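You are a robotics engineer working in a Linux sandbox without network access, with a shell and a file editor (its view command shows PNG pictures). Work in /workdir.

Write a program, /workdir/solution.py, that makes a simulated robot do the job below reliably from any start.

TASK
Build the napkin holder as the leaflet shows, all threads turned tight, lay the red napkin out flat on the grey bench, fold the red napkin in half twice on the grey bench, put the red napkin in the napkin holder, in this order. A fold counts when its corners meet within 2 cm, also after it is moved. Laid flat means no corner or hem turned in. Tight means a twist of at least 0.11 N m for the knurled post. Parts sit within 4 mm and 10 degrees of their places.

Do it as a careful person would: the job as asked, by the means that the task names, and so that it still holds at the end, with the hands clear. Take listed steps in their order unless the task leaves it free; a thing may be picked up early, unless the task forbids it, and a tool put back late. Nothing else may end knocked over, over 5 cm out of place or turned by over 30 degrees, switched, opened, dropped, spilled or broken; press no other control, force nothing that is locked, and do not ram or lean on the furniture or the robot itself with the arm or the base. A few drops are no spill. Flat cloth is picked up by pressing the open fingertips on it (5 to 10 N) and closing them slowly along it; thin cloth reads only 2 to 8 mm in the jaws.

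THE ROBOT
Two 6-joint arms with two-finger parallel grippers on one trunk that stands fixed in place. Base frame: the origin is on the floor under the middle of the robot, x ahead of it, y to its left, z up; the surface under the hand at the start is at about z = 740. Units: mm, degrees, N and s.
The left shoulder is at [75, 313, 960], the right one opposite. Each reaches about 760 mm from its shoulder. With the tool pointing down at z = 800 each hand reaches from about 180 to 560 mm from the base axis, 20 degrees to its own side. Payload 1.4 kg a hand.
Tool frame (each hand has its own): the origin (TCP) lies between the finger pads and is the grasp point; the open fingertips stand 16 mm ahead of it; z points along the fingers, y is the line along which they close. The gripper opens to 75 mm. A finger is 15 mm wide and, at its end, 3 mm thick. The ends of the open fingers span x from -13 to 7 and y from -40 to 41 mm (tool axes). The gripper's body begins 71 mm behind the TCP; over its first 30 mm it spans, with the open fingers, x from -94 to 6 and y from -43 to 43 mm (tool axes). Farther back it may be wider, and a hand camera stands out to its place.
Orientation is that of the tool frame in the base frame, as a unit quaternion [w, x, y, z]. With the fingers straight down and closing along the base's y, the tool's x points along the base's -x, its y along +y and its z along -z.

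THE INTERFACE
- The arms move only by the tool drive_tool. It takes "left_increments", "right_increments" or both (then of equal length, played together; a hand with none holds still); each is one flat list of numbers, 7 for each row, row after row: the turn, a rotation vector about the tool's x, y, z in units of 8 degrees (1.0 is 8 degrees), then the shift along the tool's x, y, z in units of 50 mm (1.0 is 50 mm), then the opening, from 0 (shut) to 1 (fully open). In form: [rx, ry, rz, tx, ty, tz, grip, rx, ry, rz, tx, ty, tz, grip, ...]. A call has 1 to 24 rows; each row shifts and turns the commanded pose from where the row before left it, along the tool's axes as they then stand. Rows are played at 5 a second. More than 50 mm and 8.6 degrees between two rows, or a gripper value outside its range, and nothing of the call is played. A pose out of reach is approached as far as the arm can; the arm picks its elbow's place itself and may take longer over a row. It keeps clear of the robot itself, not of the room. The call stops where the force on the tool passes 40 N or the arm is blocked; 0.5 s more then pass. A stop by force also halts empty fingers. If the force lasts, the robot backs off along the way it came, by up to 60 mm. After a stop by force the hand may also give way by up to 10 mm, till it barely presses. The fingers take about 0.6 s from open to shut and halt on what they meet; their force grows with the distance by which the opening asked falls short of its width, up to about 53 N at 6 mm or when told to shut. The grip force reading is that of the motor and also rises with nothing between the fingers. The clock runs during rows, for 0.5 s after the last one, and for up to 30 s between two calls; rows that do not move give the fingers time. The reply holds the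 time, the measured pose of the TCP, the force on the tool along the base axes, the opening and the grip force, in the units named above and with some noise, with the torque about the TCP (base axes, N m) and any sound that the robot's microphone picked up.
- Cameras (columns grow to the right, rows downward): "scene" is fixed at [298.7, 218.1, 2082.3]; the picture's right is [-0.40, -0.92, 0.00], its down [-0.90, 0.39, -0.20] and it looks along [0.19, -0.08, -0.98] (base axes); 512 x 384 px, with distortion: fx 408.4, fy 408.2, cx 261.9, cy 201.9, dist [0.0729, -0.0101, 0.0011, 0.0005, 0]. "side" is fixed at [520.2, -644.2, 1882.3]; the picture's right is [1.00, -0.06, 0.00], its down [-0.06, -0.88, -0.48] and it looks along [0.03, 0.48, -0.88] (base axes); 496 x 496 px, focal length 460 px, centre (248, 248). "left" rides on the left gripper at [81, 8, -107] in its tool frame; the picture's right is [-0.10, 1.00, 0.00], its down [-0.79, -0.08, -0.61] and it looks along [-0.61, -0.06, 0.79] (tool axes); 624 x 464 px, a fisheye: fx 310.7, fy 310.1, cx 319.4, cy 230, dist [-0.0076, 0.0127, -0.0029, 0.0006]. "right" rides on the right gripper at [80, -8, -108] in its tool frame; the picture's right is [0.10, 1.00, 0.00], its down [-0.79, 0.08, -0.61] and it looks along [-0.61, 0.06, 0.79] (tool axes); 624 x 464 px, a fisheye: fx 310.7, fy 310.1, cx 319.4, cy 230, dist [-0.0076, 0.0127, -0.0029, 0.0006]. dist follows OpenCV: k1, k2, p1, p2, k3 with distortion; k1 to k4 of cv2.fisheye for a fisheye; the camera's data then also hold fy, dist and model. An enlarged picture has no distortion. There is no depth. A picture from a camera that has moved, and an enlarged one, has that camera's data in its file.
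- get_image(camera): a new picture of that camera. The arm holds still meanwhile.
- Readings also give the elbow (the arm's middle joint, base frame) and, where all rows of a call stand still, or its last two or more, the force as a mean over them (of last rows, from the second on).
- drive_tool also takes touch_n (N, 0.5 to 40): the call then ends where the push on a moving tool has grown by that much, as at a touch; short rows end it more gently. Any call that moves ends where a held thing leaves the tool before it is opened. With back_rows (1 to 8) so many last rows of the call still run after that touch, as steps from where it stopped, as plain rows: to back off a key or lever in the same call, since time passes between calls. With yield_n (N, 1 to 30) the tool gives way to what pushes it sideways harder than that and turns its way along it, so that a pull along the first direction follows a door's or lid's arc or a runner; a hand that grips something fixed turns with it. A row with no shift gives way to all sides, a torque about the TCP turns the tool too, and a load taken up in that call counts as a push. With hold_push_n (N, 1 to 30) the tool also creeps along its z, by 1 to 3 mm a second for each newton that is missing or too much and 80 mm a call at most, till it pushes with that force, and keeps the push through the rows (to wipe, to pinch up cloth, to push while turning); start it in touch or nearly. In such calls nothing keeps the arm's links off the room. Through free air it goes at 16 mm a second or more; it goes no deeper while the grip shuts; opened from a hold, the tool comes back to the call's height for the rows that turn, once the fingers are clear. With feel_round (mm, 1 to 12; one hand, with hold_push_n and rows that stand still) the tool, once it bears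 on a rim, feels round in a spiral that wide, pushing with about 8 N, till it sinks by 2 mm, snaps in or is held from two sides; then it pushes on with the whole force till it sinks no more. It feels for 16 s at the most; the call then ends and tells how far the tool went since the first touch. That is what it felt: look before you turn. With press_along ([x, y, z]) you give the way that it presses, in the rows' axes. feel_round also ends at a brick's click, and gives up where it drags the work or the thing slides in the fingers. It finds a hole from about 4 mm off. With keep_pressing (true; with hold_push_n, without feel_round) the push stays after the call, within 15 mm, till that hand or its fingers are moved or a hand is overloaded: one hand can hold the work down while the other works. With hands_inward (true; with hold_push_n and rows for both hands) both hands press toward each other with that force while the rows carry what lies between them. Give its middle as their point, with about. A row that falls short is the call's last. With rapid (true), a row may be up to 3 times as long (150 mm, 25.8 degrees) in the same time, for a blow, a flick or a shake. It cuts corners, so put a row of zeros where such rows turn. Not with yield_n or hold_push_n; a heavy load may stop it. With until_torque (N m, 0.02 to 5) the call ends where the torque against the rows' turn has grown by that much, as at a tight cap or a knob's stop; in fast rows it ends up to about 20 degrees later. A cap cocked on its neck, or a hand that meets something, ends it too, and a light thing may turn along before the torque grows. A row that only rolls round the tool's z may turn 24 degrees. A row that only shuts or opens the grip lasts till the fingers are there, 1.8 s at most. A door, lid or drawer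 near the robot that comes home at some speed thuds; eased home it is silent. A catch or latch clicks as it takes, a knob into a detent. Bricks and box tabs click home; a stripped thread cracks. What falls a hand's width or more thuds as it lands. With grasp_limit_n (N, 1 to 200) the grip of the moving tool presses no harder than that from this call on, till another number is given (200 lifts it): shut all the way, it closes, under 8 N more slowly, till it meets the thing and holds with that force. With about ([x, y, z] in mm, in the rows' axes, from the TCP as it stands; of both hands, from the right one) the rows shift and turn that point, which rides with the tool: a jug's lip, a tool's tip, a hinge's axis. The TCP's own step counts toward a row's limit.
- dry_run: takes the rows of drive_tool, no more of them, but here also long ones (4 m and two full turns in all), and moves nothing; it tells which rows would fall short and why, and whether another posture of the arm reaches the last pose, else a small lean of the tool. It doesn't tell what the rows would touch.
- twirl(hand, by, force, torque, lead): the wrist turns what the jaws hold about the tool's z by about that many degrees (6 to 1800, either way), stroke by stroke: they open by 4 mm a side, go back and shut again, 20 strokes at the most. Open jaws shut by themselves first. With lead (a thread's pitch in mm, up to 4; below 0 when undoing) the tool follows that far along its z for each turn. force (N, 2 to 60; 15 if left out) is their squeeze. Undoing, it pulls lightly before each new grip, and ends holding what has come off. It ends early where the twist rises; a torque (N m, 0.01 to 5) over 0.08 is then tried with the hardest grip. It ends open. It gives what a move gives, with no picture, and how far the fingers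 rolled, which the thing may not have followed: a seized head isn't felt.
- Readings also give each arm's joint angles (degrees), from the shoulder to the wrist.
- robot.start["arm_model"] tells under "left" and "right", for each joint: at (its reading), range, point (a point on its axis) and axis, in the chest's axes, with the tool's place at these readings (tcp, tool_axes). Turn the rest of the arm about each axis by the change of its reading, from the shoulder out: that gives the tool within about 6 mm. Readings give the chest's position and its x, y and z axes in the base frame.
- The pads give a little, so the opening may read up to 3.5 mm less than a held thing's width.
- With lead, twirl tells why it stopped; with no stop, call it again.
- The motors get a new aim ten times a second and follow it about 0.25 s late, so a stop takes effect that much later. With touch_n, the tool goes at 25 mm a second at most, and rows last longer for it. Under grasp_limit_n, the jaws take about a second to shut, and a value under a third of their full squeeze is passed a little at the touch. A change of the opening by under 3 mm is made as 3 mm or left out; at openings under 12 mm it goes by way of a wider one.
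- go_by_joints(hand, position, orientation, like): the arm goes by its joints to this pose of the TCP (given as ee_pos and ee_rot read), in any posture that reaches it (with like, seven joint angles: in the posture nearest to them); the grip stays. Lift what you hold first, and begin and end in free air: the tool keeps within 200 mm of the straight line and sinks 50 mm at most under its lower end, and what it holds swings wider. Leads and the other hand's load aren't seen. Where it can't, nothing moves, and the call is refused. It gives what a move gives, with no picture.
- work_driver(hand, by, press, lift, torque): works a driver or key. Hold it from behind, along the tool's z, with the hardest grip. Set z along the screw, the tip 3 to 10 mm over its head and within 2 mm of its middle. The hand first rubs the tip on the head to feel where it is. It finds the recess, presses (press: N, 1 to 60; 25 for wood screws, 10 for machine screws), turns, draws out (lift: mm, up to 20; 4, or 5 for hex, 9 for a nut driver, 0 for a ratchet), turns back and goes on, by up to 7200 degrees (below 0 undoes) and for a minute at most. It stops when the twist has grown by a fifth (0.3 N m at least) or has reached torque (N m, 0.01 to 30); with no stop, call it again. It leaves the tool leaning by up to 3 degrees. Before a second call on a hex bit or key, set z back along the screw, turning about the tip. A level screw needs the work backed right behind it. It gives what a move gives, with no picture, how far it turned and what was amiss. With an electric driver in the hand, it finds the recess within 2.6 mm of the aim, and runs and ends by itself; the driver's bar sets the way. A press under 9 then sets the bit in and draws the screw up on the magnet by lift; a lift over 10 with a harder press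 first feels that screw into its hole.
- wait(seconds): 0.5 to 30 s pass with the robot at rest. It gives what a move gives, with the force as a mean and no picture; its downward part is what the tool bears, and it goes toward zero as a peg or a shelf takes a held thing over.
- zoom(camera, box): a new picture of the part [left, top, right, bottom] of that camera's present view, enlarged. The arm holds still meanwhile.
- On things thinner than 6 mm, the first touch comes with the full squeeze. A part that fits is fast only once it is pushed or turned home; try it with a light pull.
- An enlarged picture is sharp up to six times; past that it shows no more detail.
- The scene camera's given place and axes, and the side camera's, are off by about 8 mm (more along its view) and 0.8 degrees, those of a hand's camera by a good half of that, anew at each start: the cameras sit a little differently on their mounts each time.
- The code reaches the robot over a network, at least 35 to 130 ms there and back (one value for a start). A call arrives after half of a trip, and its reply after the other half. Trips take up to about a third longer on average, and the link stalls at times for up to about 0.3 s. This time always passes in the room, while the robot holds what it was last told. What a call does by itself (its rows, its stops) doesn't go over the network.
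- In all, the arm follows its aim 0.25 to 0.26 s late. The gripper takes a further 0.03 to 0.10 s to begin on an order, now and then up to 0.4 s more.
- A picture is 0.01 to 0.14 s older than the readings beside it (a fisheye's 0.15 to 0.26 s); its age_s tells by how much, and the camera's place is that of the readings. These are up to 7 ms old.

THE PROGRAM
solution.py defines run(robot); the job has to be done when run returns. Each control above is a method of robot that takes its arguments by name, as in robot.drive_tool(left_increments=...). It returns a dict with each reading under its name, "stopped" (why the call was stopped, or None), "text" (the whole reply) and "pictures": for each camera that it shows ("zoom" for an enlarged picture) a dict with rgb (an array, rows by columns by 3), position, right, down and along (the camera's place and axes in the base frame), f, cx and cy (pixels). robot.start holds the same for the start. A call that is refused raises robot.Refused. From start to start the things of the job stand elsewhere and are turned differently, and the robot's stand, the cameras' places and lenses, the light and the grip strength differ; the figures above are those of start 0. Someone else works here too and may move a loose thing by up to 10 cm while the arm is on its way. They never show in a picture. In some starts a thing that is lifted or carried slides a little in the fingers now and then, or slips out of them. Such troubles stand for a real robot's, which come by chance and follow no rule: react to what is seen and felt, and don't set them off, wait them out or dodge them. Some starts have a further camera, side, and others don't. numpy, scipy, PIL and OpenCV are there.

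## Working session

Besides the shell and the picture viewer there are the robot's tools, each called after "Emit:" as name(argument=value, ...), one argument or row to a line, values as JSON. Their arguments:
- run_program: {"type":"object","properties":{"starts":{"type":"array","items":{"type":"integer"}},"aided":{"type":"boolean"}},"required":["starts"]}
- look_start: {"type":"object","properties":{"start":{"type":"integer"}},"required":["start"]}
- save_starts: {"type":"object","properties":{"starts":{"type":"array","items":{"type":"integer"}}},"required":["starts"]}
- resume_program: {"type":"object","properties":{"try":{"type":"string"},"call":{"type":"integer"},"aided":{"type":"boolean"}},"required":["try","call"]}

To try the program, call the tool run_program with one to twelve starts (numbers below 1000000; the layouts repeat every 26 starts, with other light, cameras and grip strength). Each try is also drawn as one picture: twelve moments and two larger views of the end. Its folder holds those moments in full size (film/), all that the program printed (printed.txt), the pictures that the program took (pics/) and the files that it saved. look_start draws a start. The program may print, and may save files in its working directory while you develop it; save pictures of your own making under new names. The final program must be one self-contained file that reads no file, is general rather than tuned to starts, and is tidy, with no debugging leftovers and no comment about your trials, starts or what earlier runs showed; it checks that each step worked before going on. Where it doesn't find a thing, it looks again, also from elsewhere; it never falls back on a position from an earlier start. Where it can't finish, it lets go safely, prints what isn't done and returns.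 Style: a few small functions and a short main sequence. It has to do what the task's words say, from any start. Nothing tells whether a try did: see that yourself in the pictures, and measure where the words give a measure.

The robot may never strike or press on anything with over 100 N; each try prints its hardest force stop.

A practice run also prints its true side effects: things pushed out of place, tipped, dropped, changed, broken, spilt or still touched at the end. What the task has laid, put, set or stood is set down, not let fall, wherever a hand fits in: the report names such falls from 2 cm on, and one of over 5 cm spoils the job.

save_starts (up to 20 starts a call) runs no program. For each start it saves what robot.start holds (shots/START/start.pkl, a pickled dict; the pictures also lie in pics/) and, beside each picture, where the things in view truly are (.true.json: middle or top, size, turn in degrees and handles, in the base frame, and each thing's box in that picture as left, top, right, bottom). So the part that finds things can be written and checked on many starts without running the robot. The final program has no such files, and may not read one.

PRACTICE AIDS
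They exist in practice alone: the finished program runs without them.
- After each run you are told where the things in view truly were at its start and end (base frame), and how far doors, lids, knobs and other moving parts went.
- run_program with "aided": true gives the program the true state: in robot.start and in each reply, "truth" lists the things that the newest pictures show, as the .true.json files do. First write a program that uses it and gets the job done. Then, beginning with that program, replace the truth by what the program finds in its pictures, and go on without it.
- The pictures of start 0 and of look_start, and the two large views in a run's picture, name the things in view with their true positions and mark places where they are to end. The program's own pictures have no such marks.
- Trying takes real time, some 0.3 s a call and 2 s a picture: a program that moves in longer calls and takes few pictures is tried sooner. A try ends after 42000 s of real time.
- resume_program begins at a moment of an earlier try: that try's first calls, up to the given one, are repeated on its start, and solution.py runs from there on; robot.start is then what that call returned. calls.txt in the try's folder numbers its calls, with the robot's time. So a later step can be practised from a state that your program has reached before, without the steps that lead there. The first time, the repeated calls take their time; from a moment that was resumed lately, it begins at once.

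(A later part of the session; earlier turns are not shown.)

View /workdir/a.png

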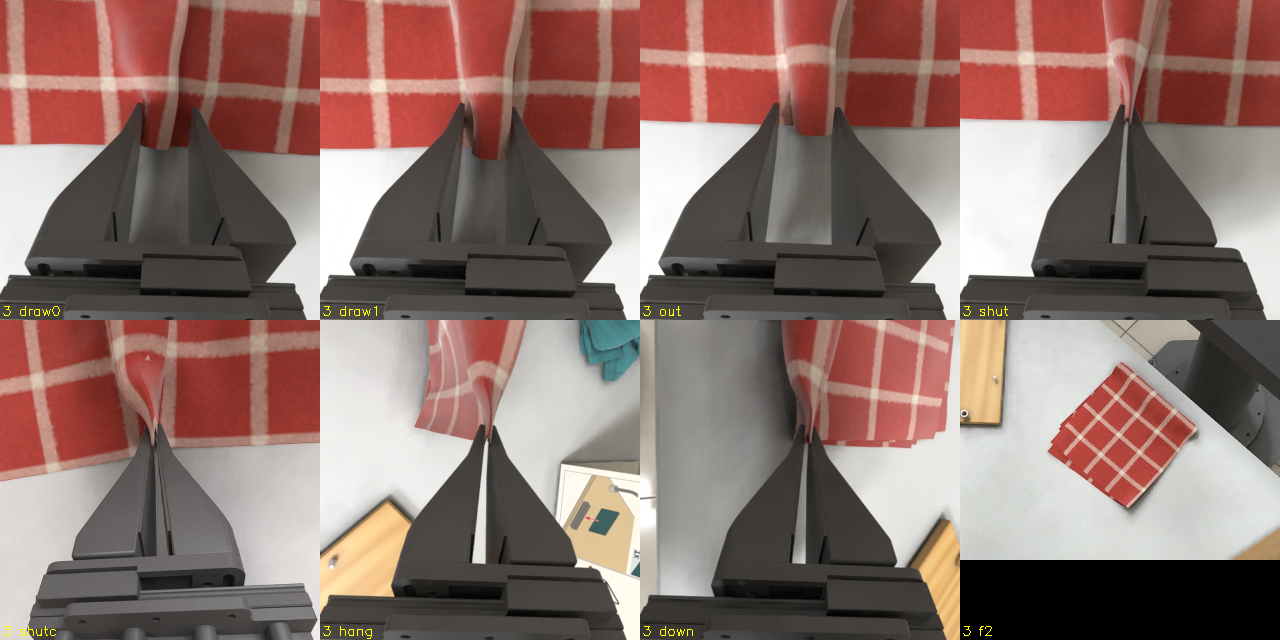

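```bash
cd /workdir; ./py - <<'E'
s=open('/workdir/tests/t3.py').read()
a=s.index("@guard")
s=s[:a]+'''
def neck_play(d, c, var, name, W=26, DR=10):
    room = d.room; rig = room.rig; mark(c, d); say(name, state(d, d.start), round(d.cost))
    T = {hand: (path[0], d.grips[hand][1]) for hand, path in d.paths(0, 1).items()}
    inw = {h: -d.grips[h][0] * d.start[:3, 1] for h in T}; side = d.start[:3, 0]
    O = min(T, key=lambda h: norm(T[h][1].place - c.tc.mean(0)[:2]))
    for h, (t, p) in T.items(): travel(room, h, moved(t, 45 * Z), p.opening)
    goal = lambda z, i=0, s=0: {h: moved(t, z * Z + i * inw[h] + s * side + d.shifts[h]) for h, (t, p) in T.items()}
    sweep(rig, {h: [g] for h, g in goal(6, DR).items()}, 20); rig.settle(goal(6, DR), 2.0, 1)
    for h, (t, p) in T.items(): d.shifts[h] = seen_shift(h, c, p.place, np.zeros(3))
    rig.settle(goal(6, DR), 1.3, 3); rests = {h: moved(h.aim, -8 * Z) for h in T}
    draw(rig, rests, W)
    now = {h: at(h.pose) - at(goal(0, DR)[h]) for h in T}; say('draw ', state(d, d.start), [(v @ d.start[:3, :3]).round(1).tolist() for v in now.values()]); edge_view(room, O, name + 'draw')
    for h in T: d.shifts[h] = d.shifts[h] + (now[h][2] + 2.5) * Z + (now[h] @ side) * side
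    rig.drive({h: [(goal(z, i)[h], w) for z, i, w in ((2, DR, W), (6, DR, W + 4), (6, DR / 2, W + 4), (5, 0, W + 4), (3, 0, W + 4))] for h in T})
    rig.settle(goal(3), 1.3, 3)
    rig.drive({h: [(h.aim, w) for w in (22, 16, 0, 0, 0)] for h in T})
    for _ in range(5):
        if any(h.squeeze < 25 for h in T): rig.update(rig.robot.wait(seconds=0.7))
    say('shut ', state(d, d.start)); edge_view(room, O, name + 'shut')
    d.stops[6:8] = moved(d.stops[6:8], -var['less'] * Z)
    for h in T: d.shifts[h] = d.shifts[h] + 3 * Z
    sweep(rig, d.paths(1, 7), 40); rig.update(rig.robot.wait(seconds=1.0)); sweep(rig, d.paths(7, 8), 15); landing = 8 + len(d.pull.swing)
    say('hang ', state(d, d.end)); snap(room, name + 'hang', ['side'])
    rig.drive({hand: [(tool, 0) for tool in path] for hand, path in d.paths(8, landing).items()}, rapid=True); sweep(rig, d.paths(landing, -2), 14)
    say('down ', state(d, d.end))
    aims = {h: h.aim for h in T}; outw = {h: d.grips[h][0] * d.end[:3, 1] for h in T}
    rig.drive({h: [(moved(aims[h], o * outw[h] + z * Z), 30) for o, z in ((0, 0), (0, 0), (0, 0), (8, 0), (16, 0), (24, 0), (32, 4), (40, 30), (40, 60))] for h in T})
    c = look(room, name); say('laid ', state(d, d.end))
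    return c
def crease_pinches(cloth, inward, var):
    frame, size = cloth.rectangle()
    inward = max([*frame[:2, :2].T, *-frame[:2, :2].T], key=lambda way: way @ inward); out = []
    for s in (1, -1):
        line = cloth.centre + s * 70 * square_to(inward) - np.arange(140)[::-1, None] * inward
        p = line[np.argmax(cloth.read(cloth.depth, line) > 0)] + var['inside'] * inward
        line = p + np.arange(50)[::-1, None] * s * square_to(inward)
        out.append(Pinch(line[np.argmax(cloth.read(cloth.depth, line) > 0)] - var['deep'] * s * square_to(inward), -inward, opening=var['open'], leans=(35, 30), edge=True))
    return out
@guard
def run(robot):
    src = f'090_start{start_no()}'
    room, _ = restore(robot, src, first_t(src)); relink(room); rig = room.rig; var = VARS[(run_no() - 120) % len(VARS)]; say(var)
    for h in rig.hands: h.squeeze = 0
    c = look(room, 't'); tag[0] = 'f2'
    d = plan_fold2(room, c, unit(c.tc.mean(0)[:2] - c.centre), var['deep']); c = neck_play(d, c, var, 'a')
    for name in 'b':
        ps = crease_pinches(c, d.end[:2, 0], var); d = Drape(room, [[p] for p in ps], d.end[:2, 0], flat_pose(340, 20, 0, CLOTH_Z), FOLD_PULL).plan()
        c = neck_play(d, c, var, name)
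'''
s=s.replace("VARS = [dict(lead=1, W=(28, 26), deep=6, less=25)]","VARS = [dict(deep=6, less=5, inside=17, open=66), dict(deep=4, less=5, inside=13, open=56)]")
open('/workdir/tests/t4.py','w').write(s)
E
python3 build.py tests/cloth_common.py tests/t4.py
```

```text
(no output)
```

Emit:
resume_program(
  try="090_start3",
  call=109,
  aided=true,
)

```text
start 3: the program ran to its end; ended at 262 s after 38 calls; force stops 0; side effects: none; picture: runs/120_start3/film.png
truly, at the start (base frame, mm): napkin holder middle [508.0, -368.0, 752.0], turned 42.0 degrees; name plate middle [340.0, 391.0, 769.0], turned -103.0 degrees; wire rail middle [527.0, 383.0, 778.0], turned -103.0 degrees; knurled post middle [647.0, 407.0, 751.0], turned 43.0 degrees; wire rail middle [510.0, 315.0, 778.0], turned -103.0 degrees; knurled post middle [386.0, 378.0, 760.0], turned -58.0 degrees; red napkin middle [506.0, -6.0, 759.0], its own corners [[539.0, 16.0, 741.0], [593.0, -76.0, 742.0], [491.0, -103.0, 741.0], [377.0, 105.0, 741.0]], 24% lying open; grey bench top [648.0, -20.0, 740.0], turned -90.0 degrees; napkin holder top [508.0, -368.0, 752.0], turned 42.0 degrees; rail board middle [465.0, 361.0, 755.0], turned -103.0 degrees
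truly, at the end (base frame, mm): napkin holder middle [508.0, -368.0, 752.0], turned 42.0 degrees; name plate middle [340.0, 391.0, 769.0], turned -103.0 degrees; wire rail middle [527.0, 383.0, 778.0], turned -103.0 degrees; knurled post middle [647.0, 407.0, 751.0], turned 43.0 degrees; wire rail middle [510.0, 315.0, 778.0], turned -103.0 degrees; knurled post middle [386.0, 378.0, 760.0], turned -58.0 degrees; red napkin middle [385.0, 0.0, 744.0], its own corners [[498.0, -75.0, 741.0], [468.0, -86.0, 741.0], [449.0, -101.0, 741.0], [482.0, -83.0, 741.0]], 29% lying open; grey bench top [648.0, -20.0, 740.0], turned -90.0 degrees; napkin holder top [508.0, -368.0, 752.0], turned 42.0 degrees; rail board middle [465.0, 361.0, 755.0], turned -103.0 degrees
{'deep': 6, 'less': 5, 'inside': 17, 'open': 66}
a 382 x 196 -181 -186  190 y  86   92   91   88 z -1  -1   4  -1 [0.0, 0.0] 17
draw  335 x 174 -156 -160  167 y  82   93   92   83 z -1  -1   3  -1 [25.5, 26.5] [[-1.3, -1.5, -0.3], [-0.8, 4.3, 2.2]]
shut  326 x 170 -154 -156  156 y  79   92   94   84 z -1  -1   2  -1 [2.0, 2.0]
hang   46 x 238  220  219  245 y  70   78   97   77 z  9  32  41  25 [2.0, 2.0]
down   55 x 176  146  127  160 y  77   87  102   85 z -1  -1  -1  -1 [2.0, 2.0]
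laid   55 x 176  146  127  160 y  76   87  102   84 z -1  -1  -1  -1 [30.3, 30.3]
EXC IndexError('list index out of range') ['run:2625', 'run:2786', 'neck_play:2740', 'mark:2678']
```

Emit:
resume_program(
  try="090_start3",
  call=109,
  aided=true,
)

```text
start 3: the program ran to its end; ended at 278 s after 43 calls; force stops 0; side effects: none; picture: runs/121_start3/film.png
truly, at the start (base frame, mm): napkin holder middle [508.0, -368.0, 752.0], turned 42.0 degrees; name plate middle [340.0, 391.0, 769.0], turned -103.0 degrees; wire rail middle [527.0, 383.0, 778.0], turned -103.0 degrees; knurled post middle [647.0, 407.0, 751.0], turned 43.0 degrees; wire rail middle [510.0, 315.0, 778.0], turned -103.0 degrees; knurled post middle [386.0, 378.0, 760.0], turned -58.0 degrees; red napkin middle [506.0, -6.0, 759.0], its own corners [[539.0, 16.0, 741.0], [593.0, -76.0, 742.0], [491.0, -103.0, 741.0], [377.0, 105.0, 741.0]], 24% lying open; grey bench top [648.0, -20.0, 740.0], turned -90.0 degrees; napkin holder top [508.0, -368.0, 752.0], turned 42.0 degrees; rail board middle [465.0, 361.0, 755.0], turned -103.0 degrees
truly, at the end (base frame, mm): napkin holder middle [508.0, -368.0, 752.0], turned 42.0 degrees; name plate middle [340.0, 391.0, 769.0], turned -103.0 degrees; wire rail middle [527.0, 383.0, 778.0], turned -103.0 degrees; knurled post middle [647.0, 407.0, 751.0], turned 43.0 degrees; wire rail middle [510.0, 315.0, 778.0], turned -103.0 degrees; knurled post middle [386.0, 378.0, 760.0], turned -58.0 degrees; red napkin middle [389.0, 7.0, 743.0], its own corners [[508.0, -60.0, 741.0], [474.0, -84.0, 741.0], [460.0, -89.0, 741.0], [491.0, -72.0, 741.0]], 28% lying open; grey bench top [648.0, -20.0, 740.0], turned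 -90.0 degrees; napkin holder top [508.0, -368.0, 752.0], turned 42.0 degrees; rail board middle [465.0, 361.0, 755.0], turned -103.0 degrees
{'deep': 4, 'less': 5, 'inside': 13, 'open': 56}
a 382 x 196 -180 -186  190 y  86   92   91   88 z -1  -1   4  -1 [0.0, 0.0] 17
draw  336 x 174 -156 -162  166 y  84   93   91   86 z -1  -1   3  -1 [25.5, 26.5] [[-3.3, -0.6, 0.1], [-1.0, 4.8, 2.1]]
shut  342 x 181 -158 -159  169 y  63   90   90   68 z -1  -1   2  -1 [2.0, 2.7]
hang   45 x 250  233  228  253 y  64   81   85   74 z  3  32  36  23 [2.0, 2.7]
down   56 x 186  151  138  169 y  61   85   90   73 z -1  -1  -1  -1 [2.0, 2.7]
laid   56 x 186  152  138  169 y  61   85   90   73 z -1  -1  -1  -1 [29.9, 29.6]
EXC IndexError('list index out of range') ['run:2625', 'run:2786', 'neck_play:2740', 'mark:2678']
```

```bash
cd /workdir
cat dev/foldlog.py | head -20; for r in runs/090_start*; do grep -h -m1 -A1 "f1 open" $r/printed.txt $r/log.txt 2>/dev/null | head -2 | tr '\n' ' '; grep -h -m1 "   laid" $r/printed.txt; done | cut -c1-260; cat tests/batch1.py
```

```text
import glob,re,sys
for f in sorted(sum((glob.glob(f'/workdir/runs/{r}_start*/log.txt') for r in sys.argv[1].split()),[])):
    L=open(f).read().split('\n'); hang=lift=''
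    for i,l in enumerate(L):
        if l.strip().startswith('hang'): hang=l.strip()[5:]
        if l.strip().startswith('lift'): lift=l[l.rfind('['):]
        m=re.match(rf'({sys.argv[2]})\w* open',l)
        if m and i+1<len(L) and 'laid' in L[i+1]: print(f[14:25],l.split()[0],lift,'H',hang.replace(' ',''),'L',L[i+1].strip()[5:].replace(' ',''))
ROUGH = {'0': ROUGH_PULL,
 '1': Pull([(375,359,0),(375,345,0)], [(345,336,0),(303,320,0),(261,303,0),(218,284,0),(176,258,-4),(134,215,-8),(95,163,-12),(59,108,-16),(26,55,-20)], [(0,13,-20)], 55),
 '2': Pull([(375,359,0),(375,345,0)], [(310,336,0),(228,303,0),(150,241,-8),(82,150,-16),(29,65,-20)], [(0,13,-20)],55),
 '4': Pull([(290,372,0),(290,360,0)], [(335,360,0),(380,360,0),(380,345,0),(270,315,0),(150,245,-8),(65,135,-16),(16,52,-20)], [(0,13,-20)],55)}
def watch_hang(d):
    if tag[0][:1] in 'fs': snap(d.room, 'hang', ['side'])
    else: d.room.rig.robot.get_image(camera='scene')
    print('   hang', offs(d, tcs(d.room)))
def watch_down(d): pass
def cycle(room, c, story, k):
    room.mishaps = 0; tag[0] = f'f1_{k}'
    d = plan_fold(room, c); mark(c, d); d.play(c)
    c = look(room, f'f1_{k}'); story.append(f'f1{pair_gaps(c.tc)[:2]}'); print('   laid', offs(d, c.tc))
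    if pair_gaps(c.tc)[1] > 35: return
    s = plan_turn(room, c); s.play(c)
    c = look(room, f't_{k}'); story.append(f't{pair_gaps(c.tc)[:2]}'); tag[0] = f'f2_{k}'
    by = (-4, 0, 4)[(start_no() + k) % 3]
    d = plan_fold(room, c, s.opened); mark(c, d); d.width += by; d.play(c)
    c = look(room, f'f2_{k}'); story.append(f'f2({by}) {pair_gaps(c.tc)[-1]}'); print('   laid', offs(d, c.tc))
    if pair_gaps(c.tc)[-1] > 50: return
    tag[0] = f's_{k}'
    d = fold_drape(room, edge_pinches(c, X[:2])); mark(c, d); d.width -= 4; print('   start', carry(inv(d.start), c.tc).round().astype(int).tolist()); d.play(c)
    c = look(room, f's_{k}'); story.append(f's {pair_gaps(c.tc)[-1]}'); print('   laid', offs(d, c.tc))
@guard
def run(robot):
    global ROUGH_PULL
    room = unbuilt(robot); story = []; neat = False; v = start_no()
    try:
        for k in range(30):
            try:
                c = look(room, f'r{k}'); story.append(f'{c.open * 100:.0f}'); tag[0] = f'r{k}'
                flat = flat_corners(c) is not None
                if _tm.time() - robot.t0 > (2700 if flat else 2800): return
                if flat:
                    story.append('FLAT'); neat = False; cycle(room, c, story, k); continue
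                name = list(ROUGH)[v % 4]; ROUGH_PULL = ROUGH[name]
                d = plan_spread(room, c, not neat or c.share > 0.8); mark(c, d); neat = d.pull is HEM_PULL
                story.append(('N' if neat else 'r' + name) + '*' * (len(d.grips) == 1)); print('   variant', story[-1]); v += not neat; d.play(c)
            except Mishap as e:
                print(e); story.append(f'[{str(e)[:16]}]'); room.mishaps += 1
                if any(h.width < 10 for h in room.rig.hands): let_go(room.rig, dict.fromkeys(room.rig.hands, 42), 30)
    finally: say(' '.join(story))
```

```bash
cd /workdir/dev; ../py foldlog.py 090 f1 | sed 's/H \[\[.*\]\] L/L/' | cut -c1-130; cd ..; grep -h "checkpoint" runs/090_start*/log.txt | head -0; for s in 0 2 3 5 9 11 16 24; do echo -n "$s: "; grep -B1 -m1 "checkpoint f1_" runs/090_start$s/log.txt | head -0; grep "checkpoint" runs/090_start$s/log.txt | grep -B1 -m1 "f1_" | tr '\n' ' ' | cut -c1-100; echo; done
```

```text
090_start0/ f1_4 [2.3, 2.3] L [[170,-187,0],[157,-182,2],[165,185,1],[167,188,-1]]
090_start0/ f1_7 [2.3, 2.3] L [[177,-187,0],[178,-182,0],[173,190,0],[172,189,-1]]
090_start11 f1_9 [2.3, 2.3] L [[169,182,6],[167,-182,0],[172,-188,-1],[172,190,-1]]
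090_start16 f1_2 [1.8, 2.0] L [[171,186,1],[152,-184,-1],[136,-204,4],[171,164,-1]]
090_start16 f1_8 [2.2, 1.8] L [[171,-188,-1],[171,-185,0],[175,188,0],[177,189,-1]]
090_start2/ f1_2 [2.1, 2.1] L [[174,190,-1],[171,-186,-1],[171,-186,0],[176,185,-1]]
090_start2/ f1_8 [1.8, 2.3] L [[169,-189,-1],[170,-186,-1],[174,188,-1],[174,184,-1]]
090_start24 f1_3 [2.2, 1.8] L [[175,195,-1],[178,-182,-1],[173,-173,0],[174,195,1]]
090_start3/ f1_2 [2.0, 1.7] L [[169,190,-1],[173,-184,-1],[172,-190,4],[170,185,-1]]
090_start3/ f1_9 [2.4, 1.7] L [[169,187,-1],[170,-187,-1],[162,-190,-1],[170,180,-1]]
090_start5/ f1_2 [1.8, 1.8] L [[171,192,-1],[173,-186,-1],[172,-189,0],[169,183,0]]
090_start9/ f1_6 [2.2, 2.2] L [[171,188,-1],[165,-182,6],[169,-189,-1],[171,183,-1]]
0: [checkpoint r4: call 116] [checkpoint f1_4: call 142] 

2: [checkpoint r2: call 71] [checkpoint f1_2: call 96] 

3: [checkpoint r2: call 73] [checkpoint f1_2: call 99] 

5: [checkpoint r2: call 70] [checkpoint f1_2: call 96] 

9: [checkpoint r6: call 162] [checkpoint f1_6: call 188] 

11: [checkpoint r9: call 254] [checkpoint f1_9: call 280] 

16: [checkpoint r2: call 67] [checkpoint f1_2: call 109] 

24: [checkpoint r3: call 116] [checkpoint f1_3: call 142] 
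```

```bash
cd /workdir; ./py - <<'E'
s=open('/workdir/src/h_handling.py').read()
a=s.index("def drawn_to(pinch"); b=s.index("def let_go(rig")
s=s[:a]+'''def pinch_up(room, cloth, targets):
    """Pinch a pleat with each hand at its (tool pose, pinch); returns by how much the hands' own cameras corrected these."""
    for hand, (tool, pinch) in targets.items():
        travel(room, hand, backed(tool, 45), pinch.opening)
    shifts = take_pleats(room.rig, cloth, dict(targets))
    if not shifts:
        let_go(room.rig, dict.fromkeys(targets, PINCH_OPENING), 60)
        raise Mishap("a pinch did not take")
    return shifts


def take_pleats(rig, cloth, targets):
    """Pinch, and pinch anew where the jaws are empty, jammed, or off the middle that they are to hold; returns the corrections of all hands, or of none."""
    shifts, drawn = {hand: np.zeros(3) for hand in targets}, dict.fromkeys(targets, 0.0)
    for tilt in (1.5, 3.0, 0.0, 1.5):
        tools = {hand: moved(tool @ pose(FINGERTIPS) @ turn(X, tilt * np.sign(tool[:2, 1] @ pinch.closing) * (not pinch.even)) @ pose(-FINGERTIPS), 4 * Z)
                 for hand, (tool, pinch) in targets.items()}
        sweep(rig, {hand: [moved(tool, shifts[hand])] for hand, tool in tools.items()}, 20)
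        rig.settle({hand: moved(tool, shifts[hand]) for hand, tool in tools.items()}, 2.0, 1)
        for hand, (tool, pinch) in targets.items():
            if pinch.exact and not drawn[hand]:
                shifts[hand] = seen_shift(hand, cloth, pinch.place, shifts[hand])
        if any(hand.slack(moved(tool, shifts[hand])) < 0 for hand, tool in tools.items()):
            break
        rig.settle({hand: moved(tool, shifts[hand]) for hand, tool in tools.items()}, 1.3, 3)
        openings = {hand: hand.opening for hand in targets}
        watch_pinch(rig, 'before')
        press_and_close(rig, {hand: pinch for hand, (_, pinch) in targets.items()})
        print("   pinched", tilt, [(hand.name, hand.width) for hand in tools])
        watch_pinch(rig, 'shut')
        for hand, (_, pinch) in list(targets.items()):
            miss = 0.0
            if pinch.even and hand.width > PLEAT:
                drawn[hand] += (openings[hand] - 14) / 2
                miss, openings[hand] = off_middle(hand, cloth, pinch, drawn[hand] + 5), 32
                shifts[hand] = shifts[hand] - np.r_[miss * pinch.closing, 0]
                print("   after", hand.name, round(miss, 1))
            if hand.width > PLEAT and (not pinch.even or abs(miss) < 4.0 and hand.width < JAM):
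                shifts[hand] = shifts[hand] + np.r_[miss * pinch.closing, 0]
                del targets[hand], openings[hand]
        if not targets:
            return shifts
        let_go(rig, openings, 6)
    return {}


def watch_pinch(rig, name):
    pass


def press_and_close(rig, pinches):
    """Press the open fingertips on the cloth and close them slowly, with a jiggle that keeps the joints from sticking."""
    rests = {hand: moved(hand.aim, -6 * Z) for hand in pinches}

    def pressed(hand, width, share=1.0, jiggle=0.0):
        return hand.pushing(rests[hand], -share * pinches[hand].press * Z, FINGERTIPS) @ shift(jiggle), width

    rig.drive({hand: [pressed(hand, hand.opening, share) for share in (0, 0.3, 0.6, 1, 1)] for hand in pinches})
    if rig.drive({hand: [pressed(hand, width, 1, 0.6 * (i % 2)) for i, width in enumerate([*np.arange(hand.opening, 11, -5)[1:], 0, 0])] for hand in pinches}):
        rig.drive({hand: [pressed(hand, hand.width)] * 2 + [pressed(hand, 0)] * 3 for hand in pinches})
    sweep(rig, {hand: [rest] for hand, rest in rests.items()}, 15)
    for _ in range(8):
        if any(hand.squeeze < 25 and hand.width > PLEAT for hand in pinches):
            rig.update(rig.robot.wait(seconds=0.7))


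'''+s[b:]
a=s.index("# A late one waits"); b=s.index("class Carry:")
s=s[:a]+'''# At a brim the fingers lean outward with their straight sides to the cloth, so as to take nothing but the lower layer's hem.
Pinch = collections.namedtuple("Pinch", "place closing cost skew exact even opening press brim leans", defaults=(0.0, 0.0, True, False, PINCH_OPENING, 12.0, False, (0, 10, 20, 27, 38)))


'''+s[b:]
s=s.replace("if not pinch.edge or","if not pinch.brim or")
open('/workdir/src/h_handling.py','w').write(s)
s=open('/workdir/src/i_napkin.py').read()
a=s.index("def middle_pinch"); b=s.index("def fold_drape")
s=s[:a]+'''def middle_pinch(cloth, middle, inward, inset, aside=0.0):
    """The pinch just inside an edge that is equally far from both its ends, or `aside` farther from the robot."""
    along, steps = square_to(inward) * np.sign(square_to(inward)[0]), np.arange(-230, 231)
    covered = cloth.read(cloth.mask, strip(middle, along, steps, np.arange(15, 45, 3)[:, None] * inward)).mean(1)
    line = middle + along * (covered @ steps / covered.sum() + aside) + np.arange(-15, 60, 0.5)[:, None] * inward
    return Pinch(line[np.argmax(cloth.read(cloth.depth, line) >= inset)], along, even=True)


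'''+s[b:]
open('/workdir/src/i_napkin.py','w').write(s)
E
cat > tests/t5.py <<'E'
VARS = [dict(p=12, inset=10, leans=(20, 27), open=48, press=9, inside=12, lopen=52)]
R0 = 122
def edge_view(room, h, name):
    v = h.picture(); z = room.rig.zoom(v, carry(h.pose, box((0, -25), (-45, 45), (-25, 45)))); keep(z, name)
def state(room, frame):
    room.rig.robot.get_image(camera='scene'); tc = tcs(room); p = carry(inv(frame), tc)
    return f'{pair_gaps(tc)[-1]:3d} x' + ' '.join('%4.0f' % v for v in p[:, 0]) + ' y' + ' '.join('%4.0f' % v for v in np.abs(p[:, 1])) + ' z' + ' '.join('%3.0f' % v for v in p[:, 2]) + f' {[h.width for h in room.rig.hands]}'
cur = {}
def watch_pinch(rig, name):
    if cur.get('O'):
        edge_view(cur['d'].room, cur['O'], tag[0] + name)
        if name == 'shut': say(' shut', state(cur['d'].room, cur['d'].start))
def watch_hang(d):
    if cur.get('O'): say(' hang', state(d.room, d.end)); edge_view(d.room, cur['O'], tag[0] + 'hang')
def watch_down(d): pass
def go(room, c, d, name):
    tag[0] = name; mark(c, d); cur['d'] = d; cur['O'] = next((h for h, g in d.grips.items() if g[1].brim), None)
    say(name, state(room, d.start), round(d.cost)); d.play(c); c = look(room, name); say(' laid', state(room, d.end)); return c
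def phase(cloth, pinch):
    steps = np.arange(-75, 75); aside = np.arange(8, 24, 2)[:, None] * square_to(pinch.closing) * np.sign(square_to(pinch.closing) @ (cloth.centre - pinch.place))
    return wave_shift(stripe_wave(cloth.read(cloth.red, strip(pinch.place, pinch.closing, steps, aside)), steps))
def plan_fold1(room, c, var):
    frame, size = c.rectangle(); k = np.abs(frame[1, :2]).argmax(); way = frame[:2, k]
    return fold_drape(room, [middle_pinch(c, at(frame)[:2] + s * size[k] / 2 * way, -s * way, SIDE_INSET, var['p'] / 2) for s in (1, -1)])
def plan_fold2(room, c, opened, var):
    frame, size = c.rectangle(); way = frame[:2, 0] * np.sign(frame[:2, 0] @ opened)
    ps = [middle_pinch(c, at(frame)[:2] + s * size[0] / 2 * way, -s * way, i)._replace(opening=var['open'], press=var['press']) for s, i in ((1, var['inset']), (-1, 14))]
    ps[0] = ps[0]._replace(brim=True, leans=var['leans'])
    ph = np.array([phase(c, p) for p in ps]); print('   phases', ph)
    return fold_drape(room, [p._replace(place=p.place + (f - ph.mean()) * p.closing) for p, f in zip(ps, ph)])
def crease_pinches(cloth, inward, opened, var):
    frame, size = cloth.rectangle()
    inward = max([*frame[:2, :2].T, *-frame[:2, :2].T], key=lambda way: way @ inward); out = []
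    for s, inset in ((1, var['inset']), (-1, 16)):
        way = square_to(inward) * s * np.sign(square_to(inward) @ opened)
        line = cloth.centre + 70 * way - np.arange(140)[::-1, None] * inward
        p = line[np.argmax(cloth.read(cloth.depth, line) > 0)]
        line = p + 30 * inward + np.arange(0, 50, 0.5)[::-1, None] * way
        p = line[np.argmax(cloth.read(cloth.depth, line) > 0)] - inset * way + (var['inside'] - 30) * inward
        out.append(Pinch(p, -inward, opening=var['lopen'], press=7))
    out[0] = out[0]._replace(brim=True, leans=var['leans'])
    return out
@guard
def run(robot):
    import re
    src = f'090_start{start_no()}'; log = open(f'/workdir/runs/{src}/log.txt').read()
    room, _ = restore(robot, src, int(re.findall(r'checkpoint r\d+: call (\d+)', log[:log.index('checkpoint f1_')])[-1])); relink(room); rig = room.rig
    var = VARS[(run_no() - R0) % len(VARS)]; say(var)
    for h in rig.hands: h.squeeze = 0
    c = look(room, 'flat'); c = go(room, c, plan_fold1(room, c, var), 'f1')
    s = plan_turn(room, c); s.play(c); c = look(room, 't'); opened = s.opened
    d = plan_fold2(room, c, opened, var); c = go(room, c, d, 'a')
    for name in 'bc':
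        opened = d.end[:2, 1] * next(g[0] for g in d.grips.values() if g[1].brim)
        d = fold_drape(room, crease_pinches(c, d.end[:2, 0], opened, var)); c = go(room, c, d, name)
E
python3 build.py tests/cloth_common.py tests/t5.py
```

```text
(no output)
```

Emit:
resume_program(
  try="090_start3",
  call=73,
  aided=true,
)

```text
start 3: the program ran to its end; ended at 382 s after 171 calls; force stops 0; side effects: none; picture: runs/122_start3/film.png
truly, at the start (base frame, mm): napkin holder middle [508.0, -368.0, 752.0], turned 42.0 degrees; name plate middle [340.0, 391.0, 769.0], turned -103.0 degrees; wire rail middle [527.0, 383.0, 778.0], turned -103.0 degrees; knurled post middle [647.0, 407.0, 751.0], turned 43.0 degrees; wire rail middle [510.0, 315.0, 778.0], turned -103.0 degrees; knurled post middle [386.0, 378.0, 760.0], turned -58.0 degrees; red napkin middle [506.0, -6.0, 759.0], its own corners [[539.0, 16.0, 741.0], [593.0, -76.0, 742.0], [491.0, -103.0, 741.0], [377.0, 105.0, 741.0]], 24% lying open; grey bench top [648.0, -20.0, 740.0], turned -90.0 degrees; napkin holder top [508.0, -368.0, 752.0], turned 42.0 degrees; rail board middle [465.0, 361.0, 755.0], turned -103.0 degrees
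truly, at the end (base frame, mm): napkin holder middle [508.0, -368.0, 752.0], turned 42.0 degrees; name plate middle [340.0, 391.0, 769.0], turned -103.0 degrees; wire rail middle [527.0, 383.0, 778.0], turned -103.0 degrees; knurled post middle [647.0, 407.0, 751.0], turned 43.0 degrees; wire rail middle [510.0, 315.0, 778.0], turned -103.0 degrees; knurled post middle [386.0, 378.0, 760.0], turned -58.0 degrees; red napkin middle [391.0, 7.0, 744.0], its own corners [[496.0, -71.0, 743.0], [494.0, -71.0, 742.0], [495.0, -77.0, 741.0], [451.0, -85.0, 743.0]], 27% lying open; grey bench top [648.0, -20.0, 740.0], turned -90.0 degrees; napkin holder top [508.0, -368.0, 752.0], turned 42.0 degrees; rail board middle [465.0, 361.0, 755.0], turned -103.0 degrees
{'p': 12, 'inset': 10, 'leans': (20, 27), 'open': 48, 'press': 9, 'inside': 12, 'lopen': 52}
f1 530 x-192 -190  178  177 y 192  183  188  185 z -1  -1   3  -1 [54.7, 55.1] 3
 laid 381 x 175  166  157  157 y 193  184  188  189 z -1  -1   3   0 [18.0, 18.4]
a 381 x 191 -186 -189  187 y  89   83   73   71 z -1  -1   3   0 [0.0, 0.0] 17
 shut 347 x 176 -164 -171  174 y  86   89   79   66 z -1  -1   2   0 [1.7, 4.4]
 hang  40 x 257  230  223  263 y  80   80   77   75 z 29  30  34  37 [1.7, 4.1]
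 laid  12 x 172  169  161  166 y  88   86   84   84 z  1   0  -1   2 [17.7, 18.4]
b  12 x 185  182  173  178 y  82   80   78   78 z  1   0  -1   2 [17.7, 18.4] 14
 shut  26 x 176  174  165  150 y  80   80   80   84 z  1   0  -1   2 [2.7, 3.1]
 hang  52 x 279  244  232  271 y  42   53   48   47 z 28  21  18  52 [2.7, 2.7]
 laid  32 x 171  168  168  141 y  69   77   71   80 z  1   0  -1   1 [17.7, 18.4]
c  32 x 187  184  184  157 y  69   77   71   80 z  1   0  -1   1 [17.7, 18.4] 11
 shut  50 x 168  173  173  128 y  86   80   74   96 z  1   0  -1  -1 [3.4, 3.1]
 hang  68 x 281  252  245  278 y  76   78   81   88 z 40  36  33  92 [3.4, 3.1]
 laid  47 x 174  172  173  129 y  72   72   78   86 z  1   0  -1   1 [18.4, 18.0]
```

```bash
cd /workdir/dev; rm -f ../a.png; ../py pick.py 122 4 320 3/abefore 3/ashut 3/ahang 3/a@ 3/bbefore 3/bshut 3/bhang 3/b; grep -v checkpoint ../runs/122_start3/printed.txt ../runs/122_start3/log.txt -h | grep -E "seen|pinched|after|plan|phases" | cut -c1-170
```

```text
   plan 3 [('left', [458.0, 217.0], 89, [0, 22, 30]), ('right', [455.0, -137.0], -91, [0, 24, 30])] [317.  40. 742.]
   seen left [-2  3] 0.9833763 0.78167724609375
   seen right [-1 -2] 0.9806445 0.76751708984375
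   pinched 1.5 [('left', 2.0), ('right', 2.0)]
   after left -4.5
   after right -1.7
   pinched 3.0 [('left', 1.7)]
   after left 1.0
   phases [-5.2 -6.3]
   plan 17 [('left', [410.0, 107.0], 97, [27, 34, 39]), ('right', [433.0, -64.0], 97, [27, 35, 40])] [317.   0. 742.]
   seen left [-2 -6] 0.77915925 0.858642578125
   seen right [-2  1] 0.98754084 0.75079345703125
   pinched 1.5 [('left', 1.7), ('right', 4.4)]
   after left -2.6
   after right -0.9
   plan 14 [('left', [314.0, 90.0], 89, [27, 35, 40]), ('right', [305.0, -84.0], 89, [27, 34, 39])] [317.   0. 742.]
   seen left [ 4 -1] 0.8261081 0.85736083984375
   seen right [1 1] 0.9877877 0.74700927734375
   pinched 1.5 [('left', 2.7), ('right', 3.1)]
   plan 11 [('left', [300.0, 87.0], 94, [27, 35, 41]), ('right', [302.0, -90.0], 94, [27, 33, 38])] [317.   0. 742.]
   seen left [ 6 -2] 0.80032974 0.83294677734375
   seen right [2 3] 0.97955364 0.7540283203125
   pinched 1.5 [('left', 3.4), ('right', 3.1)]
```

View /workdir/a.png

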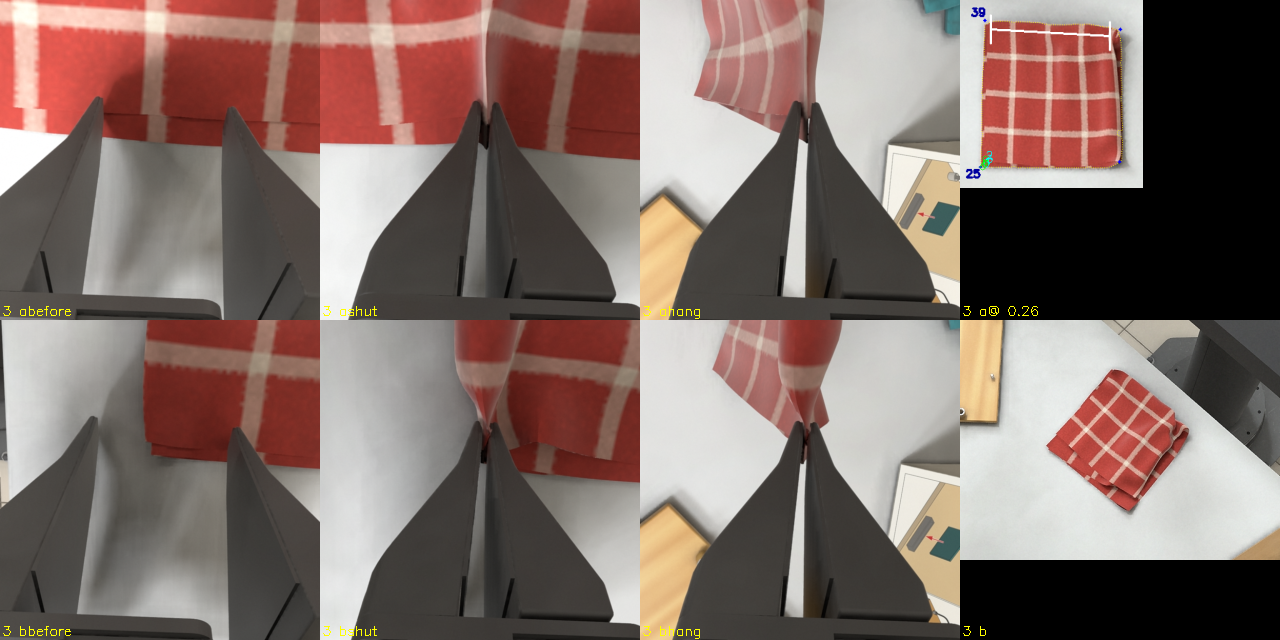

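```bash
cd /workdir; grep checkpoint runs/122_start3/log.txt; ./py - <<'E'
s=open('/workdir/tests/t5.py').read()
a=s.index("@guard")
s=s[:a]+'''
def crease_play(room, c, d, var, name):
    rig = room.rig; mark(c, d); say(name, state(room, d.start), round(d.cost)); tag[0] = name
    T = {hand: (path[0], d.grips[hand][1]) for hand, path in d.paths(0, 1).items()}; O = next(h for h in T if T[h][1].brim); x = d.start[:3, 0]
    def tool(h, outer, w, z=0.0, roll=var['roll']):
        """outer fingertip at `outer` from the crease"""
        t = T[h][0]; tip = carry(t, FINGERTIPS); R = Rotation.from_rotvec(-roll * d.start[:3, 1], degrees=True).as_matrix()
        mid = tip + (outer - var['inside']) * x + R @ x * (max(w, 3) / 2) + z * Z + d.shifts[h]
        return pose(mid, R @ t[:3, :3]) @ pose(-FINGERTIPS)
    o0, w0 = var['path'][0]
    for h in T: travel(room, h, moved(tool(h, o0, w0), 45 * Z), w0)
    goal = lambda z: {h: tool(h, o0, w0, z) for h in T}
    sweep(rig, {h: [g] for h, g in goal(8).items()}, 20); rig.settle(goal(8), 2.0, 1)
    for h, (t, p) in T.items(): d.shifts[h] = seen_shift(h, c, p.place, np.zeros(3))
    rig.settle(goal(6), 1.3, 3); base = {h: at(h.aim) - at(goal(6)[h]) - 3 * Z for h in T}; edge_view(room, O, name + 'before')
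    pr = lambda h, o, w, f, j=0: (h.pushing(moved(tool(h, o, w), base[h]), -f * Z, FINGERTIPS) @ shift(j), w)
    steps = [(o0, w0, var['press'] * s) for s in (0, 0.3, 0.6, 1, 1)]
    for (a, b), (e, f) in zip(var['path'], var['path'][1:]):
        n = int(np.ceil(max(abs(e - a) / 4, abs(f - b) / 5))); steps += [(a + (e - a) * (i + 1) / n, b + (f - b) * (i + 1) / n, var['press']) for i in range(n)]
    rig.drive({h: [pr(h, *s, 0.6 * (i % 2)) for i, s in enumerate(steps)] for h in T}); say(' push', state(room, d.start)); edge_view(room, O, name + 'push')
    o1 = var['end']
    rig.drive({h: [pr(h, o1, 0, f) for f in (var['press'], var['press'], var['press'], 3, 0)] for h in T})
    for _ in range(5):
        if any(h.squeeze < 25 and h.width > 1 for h in T): rig.update(rig.robot.wait(seconds=0.7))
    say(' shut', state(room, d.start)); edge_view(room, O, name + 'shut')
    if min(h.width for h in T) < 1: return None
    for h in T: d.shifts[h] = d.shifts[h] * 1.0
    sweep(rig, d.paths(1, 7), 40); rig.update(rig.robot.wait(seconds=1.0)); sweep(rig, d.paths(7, 8), 15); landing = 8 + len(d.pull.swing)
    say(' hang', state(room, d.end))
    rig.drive({hand: [(tool, 0) for tool in path] for hand, path in d.paths(8, landing).items()}, rapid=True); sweep(rig, d.paths(landing, -2), 14)
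    rig.drive({hand: [(blend(*path[:2], share), share * 18) for share in (0.5, 1)] + [(blend(*path[1:], share), 26) for share in (0, 0.4, 1)] for hand, path in d.paths(-3).items()})
    c = look(room, name); say(' laid', state(room, d.end)); return c
V0 = dict(inset=9, leans=(20, 27), lopen=42, inside=12, press=6)
VARS = [dict(V0, roll=0, path=[(-10, 40), (15, 15)], end=24), dict(V0, roll=28, path=[(-10, 30), (16, 24), (20, 14)], end=22), dict(V0, roll=12, path=[(-10, 40), (15, 15)], end=24)]
@guard
def run(robot):
    import re
    src = '122_start3'; log = open(f'/workdir/runs/{src}/log.txt').read()
    room, _ = restore(robot, src, int(re.findall(r'checkpoint a: call (\\d+)', log)[-1])); relink(room); rig = room.rig
    var = VARS[(run_no() - 123) % len(VARS)]; say(var)
    c = look(room, 'a')
    for name in 'bc':
        d = fold_drape(room, crease_pinches(c, X[:2], np.sign(c.tc.mean(0)[1] - c.centre[1]) * Y[:2], var)); c = crease_play(room, c, d, var, name)
        if c is None or pair_gaps(c.tc)[-1] > 28: break
'''
open('/workdir/tests/t6.py','w').write(s)
E
python3 build.py tests/cloth_common.py tests/t6.py
```

```text
[checkpoint flat: call 75]
[checkpoint f1: call 116]
[checkpoint t: call 127]
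[checkpoint a: call 169]
[checkpoint b: call 202]
[checkpoint c: call 243]
```

Emit:
resume_program(
  try="122_start3",
  call=169,
  aided=true,
)

```text
start 3: the program ran to its end; ended at 358 s after 69 calls; force stops 0; side effects: none; picture: runs/123_start3/film.png
truly, at the start (base frame, mm): napkin holder middle [508.0, -368.0, 752.0], turned 42.0 degrees; name plate middle [340.0, 391.0, 769.0], turned -103.0 degrees; wire rail middle [527.0, 383.0, 778.0], turned -103.0 degrees; knurled post middle [647.0, 407.0, 751.0], turned 43.0 degrees; wire rail middle [510.0, 315.0, 778.0], turned -103.0 degrees; knurled post middle [386.0, 378.0, 760.0], turned -58.0 degrees; red napkin middle [506.0, -6.0, 759.0], its own corners [[539.0, 16.0, 741.0], [593.0, -76.0, 742.0], [491.0, -103.0, 741.0], [377.0, 105.0, 741.0]], 24% lying open; grey bench top [648.0, -20.0, 740.0], turned -90.0 degrees; napkin holder top [508.0, -368.0, 752.0], turned 42.0 degrees; rail board middle [465.0, 361.0, 755.0], turned -103.0 degrees
truly, at the end (base frame, mm): napkin holder middle [508.0, -368.0, 752.0], turned 42.0 degrees; name plate middle [340.0, 391.0, 769.0], turned -103.0 degrees; wire rail middle [527.0, 383.0, 778.0], turned -103.0 degrees; knurled post middle [647.0, 407.0, 751.0], turned 43.0 degrees; wire rail middle [510.0, 315.0, 778.0], turned -103.0 degrees; knurled post middle [386.0, 378.0, 760.0], turned -58.0 degrees; red napkin middle [401.0, 8.0, 743.0], its own corners [[500.0, -72.0, 743.0], [497.0, -83.0, 741.0], [498.0, -77.0, 741.0], [487.0, -65.0, 744.0]], 26% lying open; grey bench top [648.0, -20.0, 740.0], turned -90.0 degrees; napkin holder top [508.0, -368.0, 752.0], turned 42.0 degrees; rail board middle [465.0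, 361.0, 755.0], turned -103.0 degrees
{'inset': 9, 'leans': (20, 27), 'lopen': 42, 'inside': 12, 'press': 6, 'roll': 0, 'path': [(-10, 40), (15, 15)], 'end': 24}
b  12 x 185  181  173  178 y  82   80   78   78 z  1   0  -1   2 [17.7, 18.4] 13
 push  12 x 185  181  174  179 y  85   82   81   80 z  1   0  -1   2 [14.3, 14.6]
 shut  10 x 186  184  175  182 y  82   81   80   76 z  1   0  -1   2 [2.4, 4.8]
 hang  39 x 251  238  232  266 y  68   78   75   58 z 12  14  14  21 [2.4, 4.8]
 laid  17 x 182  179  173  177 y  69   79   76   62 z  1   0  -1   2 [26.2, 25.8]
c  17 x 184  180  175  179 y  78   88   85   71 z  1   0  -1   2 [26.2, 25.8] 12
 push  17 x 185  181  177  180 y  79   89   86   72 z  1   0  -1   2 [13.9, 14.3]
 shut  16 x 187  184  180  182 y  80   89   85   73 z  0   0  -1   2 [2.0, 2.0]
 hang  44 x 248  236  226  264 y  74   81   72   69 z 17  18  12  33 [2.0, 2.0]
 laid  21 x 178  175  176  165 y  73   84   78   66 z  1  -1  -1   2 [25.8, 25.8]
```

Emit:
resume_program(
  try="122_start3",
  call=169,
  aided=true,
)

```text
start 3: the program ran to its end; ended at 350 s after 66 calls; force stops 2, the hardest at 46 N; side effects: none; picture: runs/124_start3/film.png
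truly, at the start (base frame, mm): napkin holder middle [508.0, -368.0, 752.0], turned 42.0 degrees; name plate middle [340.0, 391.0, 769.0], turned -103.0 degrees; wire rail middle [527.0, 383.0, 778.0], turned -103.0 degrees; knurled post middle [647.0, 407.0, 751.0], turned 43.0 degrees; wire rail middle [510.0, 315.0, 778.0], turned -103.0 degrees; knurled post middle [386.0, 378.0, 760.0], turned -58.0 degrees; red napkin middle [506.0, -6.0, 759.0], its own corners [[539.0, 16.0, 741.0], [593.0, -76.0, 742.0], [491.0, -103.0, 741.0], [377.0, 105.0, 741.0]], 24% lying open; grey bench top [648.0, -20.0, 740.0], turned -90.0 degrees; napkin holder top [508.0, -368.0, 752.0], turned 42.0 degrees; rail board middle [465.0, 361.0, 755.0], turned -103.0 degrees
truly, at the end (base frame, mm): napkin holder middle [508.0, -368.0, 752.0], turned 42.0 degrees; name plate middle [340.0, 391.0, 769.0], turned -103.0 degrees; wire rail middle [527.0, 383.0, 778.0], turned -103.0 degrees; knurled post middle [647.0, 407.0, 751.0], turned 43.0 degrees; wire rail middle [510.0, 315.0, 778.0], turned -103.0 degrees; knurled post middle [386.0, 378.0, 760.0], turned -58.0 degrees; red napkin middle [419.0, 2.0, 743.0], its own corners [[511.0, -88.0, 742.0], [507.0, -92.0, 742.0], [500.0, -89.0, 741.0], [507.0, -83.0, 744.0]], 26% lying open; grey bench top [648.0, -20.0, 740.0], turned -90.0 degrees; napkin holder top [508.0, -368.0, 752.0], turned 42.0 degrees; rail board middle [465.0, 361.0, 755.0], turned -103.0 degrees
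{'inset': 9, 'leans': (20, 27), 'lopen': 42, 'inside': 12, 'press': 6, 'roll': 28, 'path': [(-10, 30), (16, 24), (20, 14)], 'end': 22}
b  12 x 185  181  173  178 y  81   80   78   78 z  1   0  -1   2 [17.7, 18.4] 13
 push  12 x 185  181  173  178 y  80   79   78   77 z  1   0  -1   2 [23.5, 26.9]
 shut  10 x 199  196  191  196 y  91   95   92   85 z  0   0  -1   2 [2.7, 1.7]
 hang  44 x 276  248  245  288 y  61   65   63   55 z -1  -1  -1   4 [2.4, 1.7]
 laid  11 x 192  189  181  188 y  85   89   86   81 z  0   0  -1   1 [25.8, 26.2]
c  11 x 184  181  173  180 y  81   85   82   77 z  0   0  -1   1 [25.8, 26.2] 11
 push  11 x 184  181  173  180 y  81   85   82   77 z  0   0  -1   1 [29.9, 30.3]
 shut  11 x 204  200  193  200 y  82   87   84   77 z  0   0  -1   1 [2.0, 2.0]
 hang  25 x 255  242  237  261 y  74   80   76   69 z  5   7   8  11 [2.0, 2.0]
 laid  11 x 189  185  178  185 y  89   93   90   84 z  0   0  -1   2 [25.5, 26.2]
```

Emit:
resume_program(
  try="122_start3",
  call=169,
  aided=true,
)

```text
start 3: the program ran to its end; ended at 291 s after 22 calls; force stops 1, the hardest at 47 N; side effects: napkin is still touched; picture: runs/125_start3/film.png
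truly, at the start (base frame, mm): napkin holder middle [508.0, -368.0, 752.0], turned 42.0 degrees; name plate middle [340.0, 391.0, 769.0], turned -103.0 degrees; wire rail middle [527.0, 383.0, 778.0], turned -103.0 degrees; knurled post middle [647.0, 407.0, 751.0], turned 43.0 degrees; wire rail middle [510.0, 315.0, 778.0], turned -103.0 degrees; knurled post middle [386.0, 378.0, 760.0], turned -58.0 degrees; red napkin middle [506.0, -6.0, 759.0], its own corners [[539.0, 16.0, 741.0], [593.0, -76.0, 742.0], [491.0, -103.0, 741.0], [377.0, 105.0, 741.0]], 24% lying open; grey bench top [648.0, -20.0, 740.0], turned -90.0 degrees; napkin holder top [508.0, -368.0, 752.0], turned 42.0 degrees; rail board middle [465.0, 361.0, 755.0], turned -103.0 degrees
truly, at the end (base frame, mm): napkin holder middle [508.0, -368.0, 752.0], turned 42.0 degrees; name plate middle [340.0, 391.0, 769.0], turned -103.0 degrees; wire rail middle [527.0, 383.0, 778.0], turned -103.0 degrees; knurled post middle [647.0, 407.0, 751.0], turned 43.0 degrees; wire rail middle [510.0, 315.0, 778.0], turned -103.0 degrees; knurled post middle [386.0, 378.0, 760.0], turned -58.0 degrees; red napkin middle [399.0, 4.0, 743.0], its own corners [[493.0, -83.0, 742.0], [491.0, -86.0, 742.0], [484.0, -85.0, 741.0], [488.0, -77.0, 743.0]], 25% lying open; grey bench top [648.0, -20.0, 740.0], turned -90.0 degrees; napkin holder top [508.0, -368.0, 752.0], turned 42.0 degrees; rail board middle [465.0, 361.0, 755.0], turned -103.0 degrees
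{'inset': 9, 'leans': (20, 27), 'lopen': 42, 'inside': 12, 'press': 6, 'roll': 12, 'path': [(-10, 40), (15, 15)], 'end': 24}
b  12 x 185  181  173  178 y  81   80   78   78 z  1   0  -1   2 [17.7, 18.4] 13
 push   8 x 175  174  167  167 y  82   82   81   78 z  0   0  -1   2 [15.0, 13.6]
 shut  10 x 183  182  174  178 y  77   81   80   72 z  0   0  -1   1 [2.4, 0.0]
```

```bash
cd /workdir/dev; rm -f ../a.png; ../py pick.py 124 4 300 3/bbefore 3/bpush 3/bshut 3/b 3/cbefore 3/cpush 3/cshut 3/c; grep -n -i "force\|stop" ../runs/124_start3/calls.txt | cut -c1-260 | tail -4; sed -n 1,25p util.py
```

```text
import json,pickle,sys
sys.path.insert(0,'/workdir/dev')
from lib import *
from PIL import Image
from mont import mont
np.set_printoptions(precision=2,suppress=True,linewidth=170)
def loadpic(path):
    d=json.load(open(path.replace('.png','.json'))); d['rgb']=np.array(Image.open(path).convert('RGB')); return View(d)
def calls(run):
    f=open(f'/workdir/runs/{run}/calls.pkl','rb'); out=[]
    while True:
        try: out.append(pickle.load(f))
        except EOFError: return out
def save(p,rgb): Image.fromarray(rgb).save(p)
def shot(i): return pickle.load(open(f'/workdir/shots/{i}/start.pkl','rb'))
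def truth(i): return json.load(open(f'/workdir/shots/{i}/pics/000_scene.true.json'))['things']
def readpose(r,h):
    w,x,y,z=r[h+'_ee_rot']; return pose(r[h+'_ee_pos'],Rotation.from_quat([x,y,z,w]).as_matrix())
def draw(sights,scale=1,crop=False):
    v=sights[0].view; im=cv2.resize(v.rgb,None,fx=scale,fy=scale,interpolation=cv2.INTER_CUBIC); U=[]
    for s in sights:
        p=s.contour(4.0)[0]; U.append(v.pixels(p))
        for u in v.pixels(p): cv2.circle(im,tuple(int(a*16) for a in (u+.5)*scale-.5),12,(255,0,255),-1,cv2.LINE_AA,4)
        if hasattr(s,'rays'):
            ok=np.abs(s.misses())<2.5*s.noise
```

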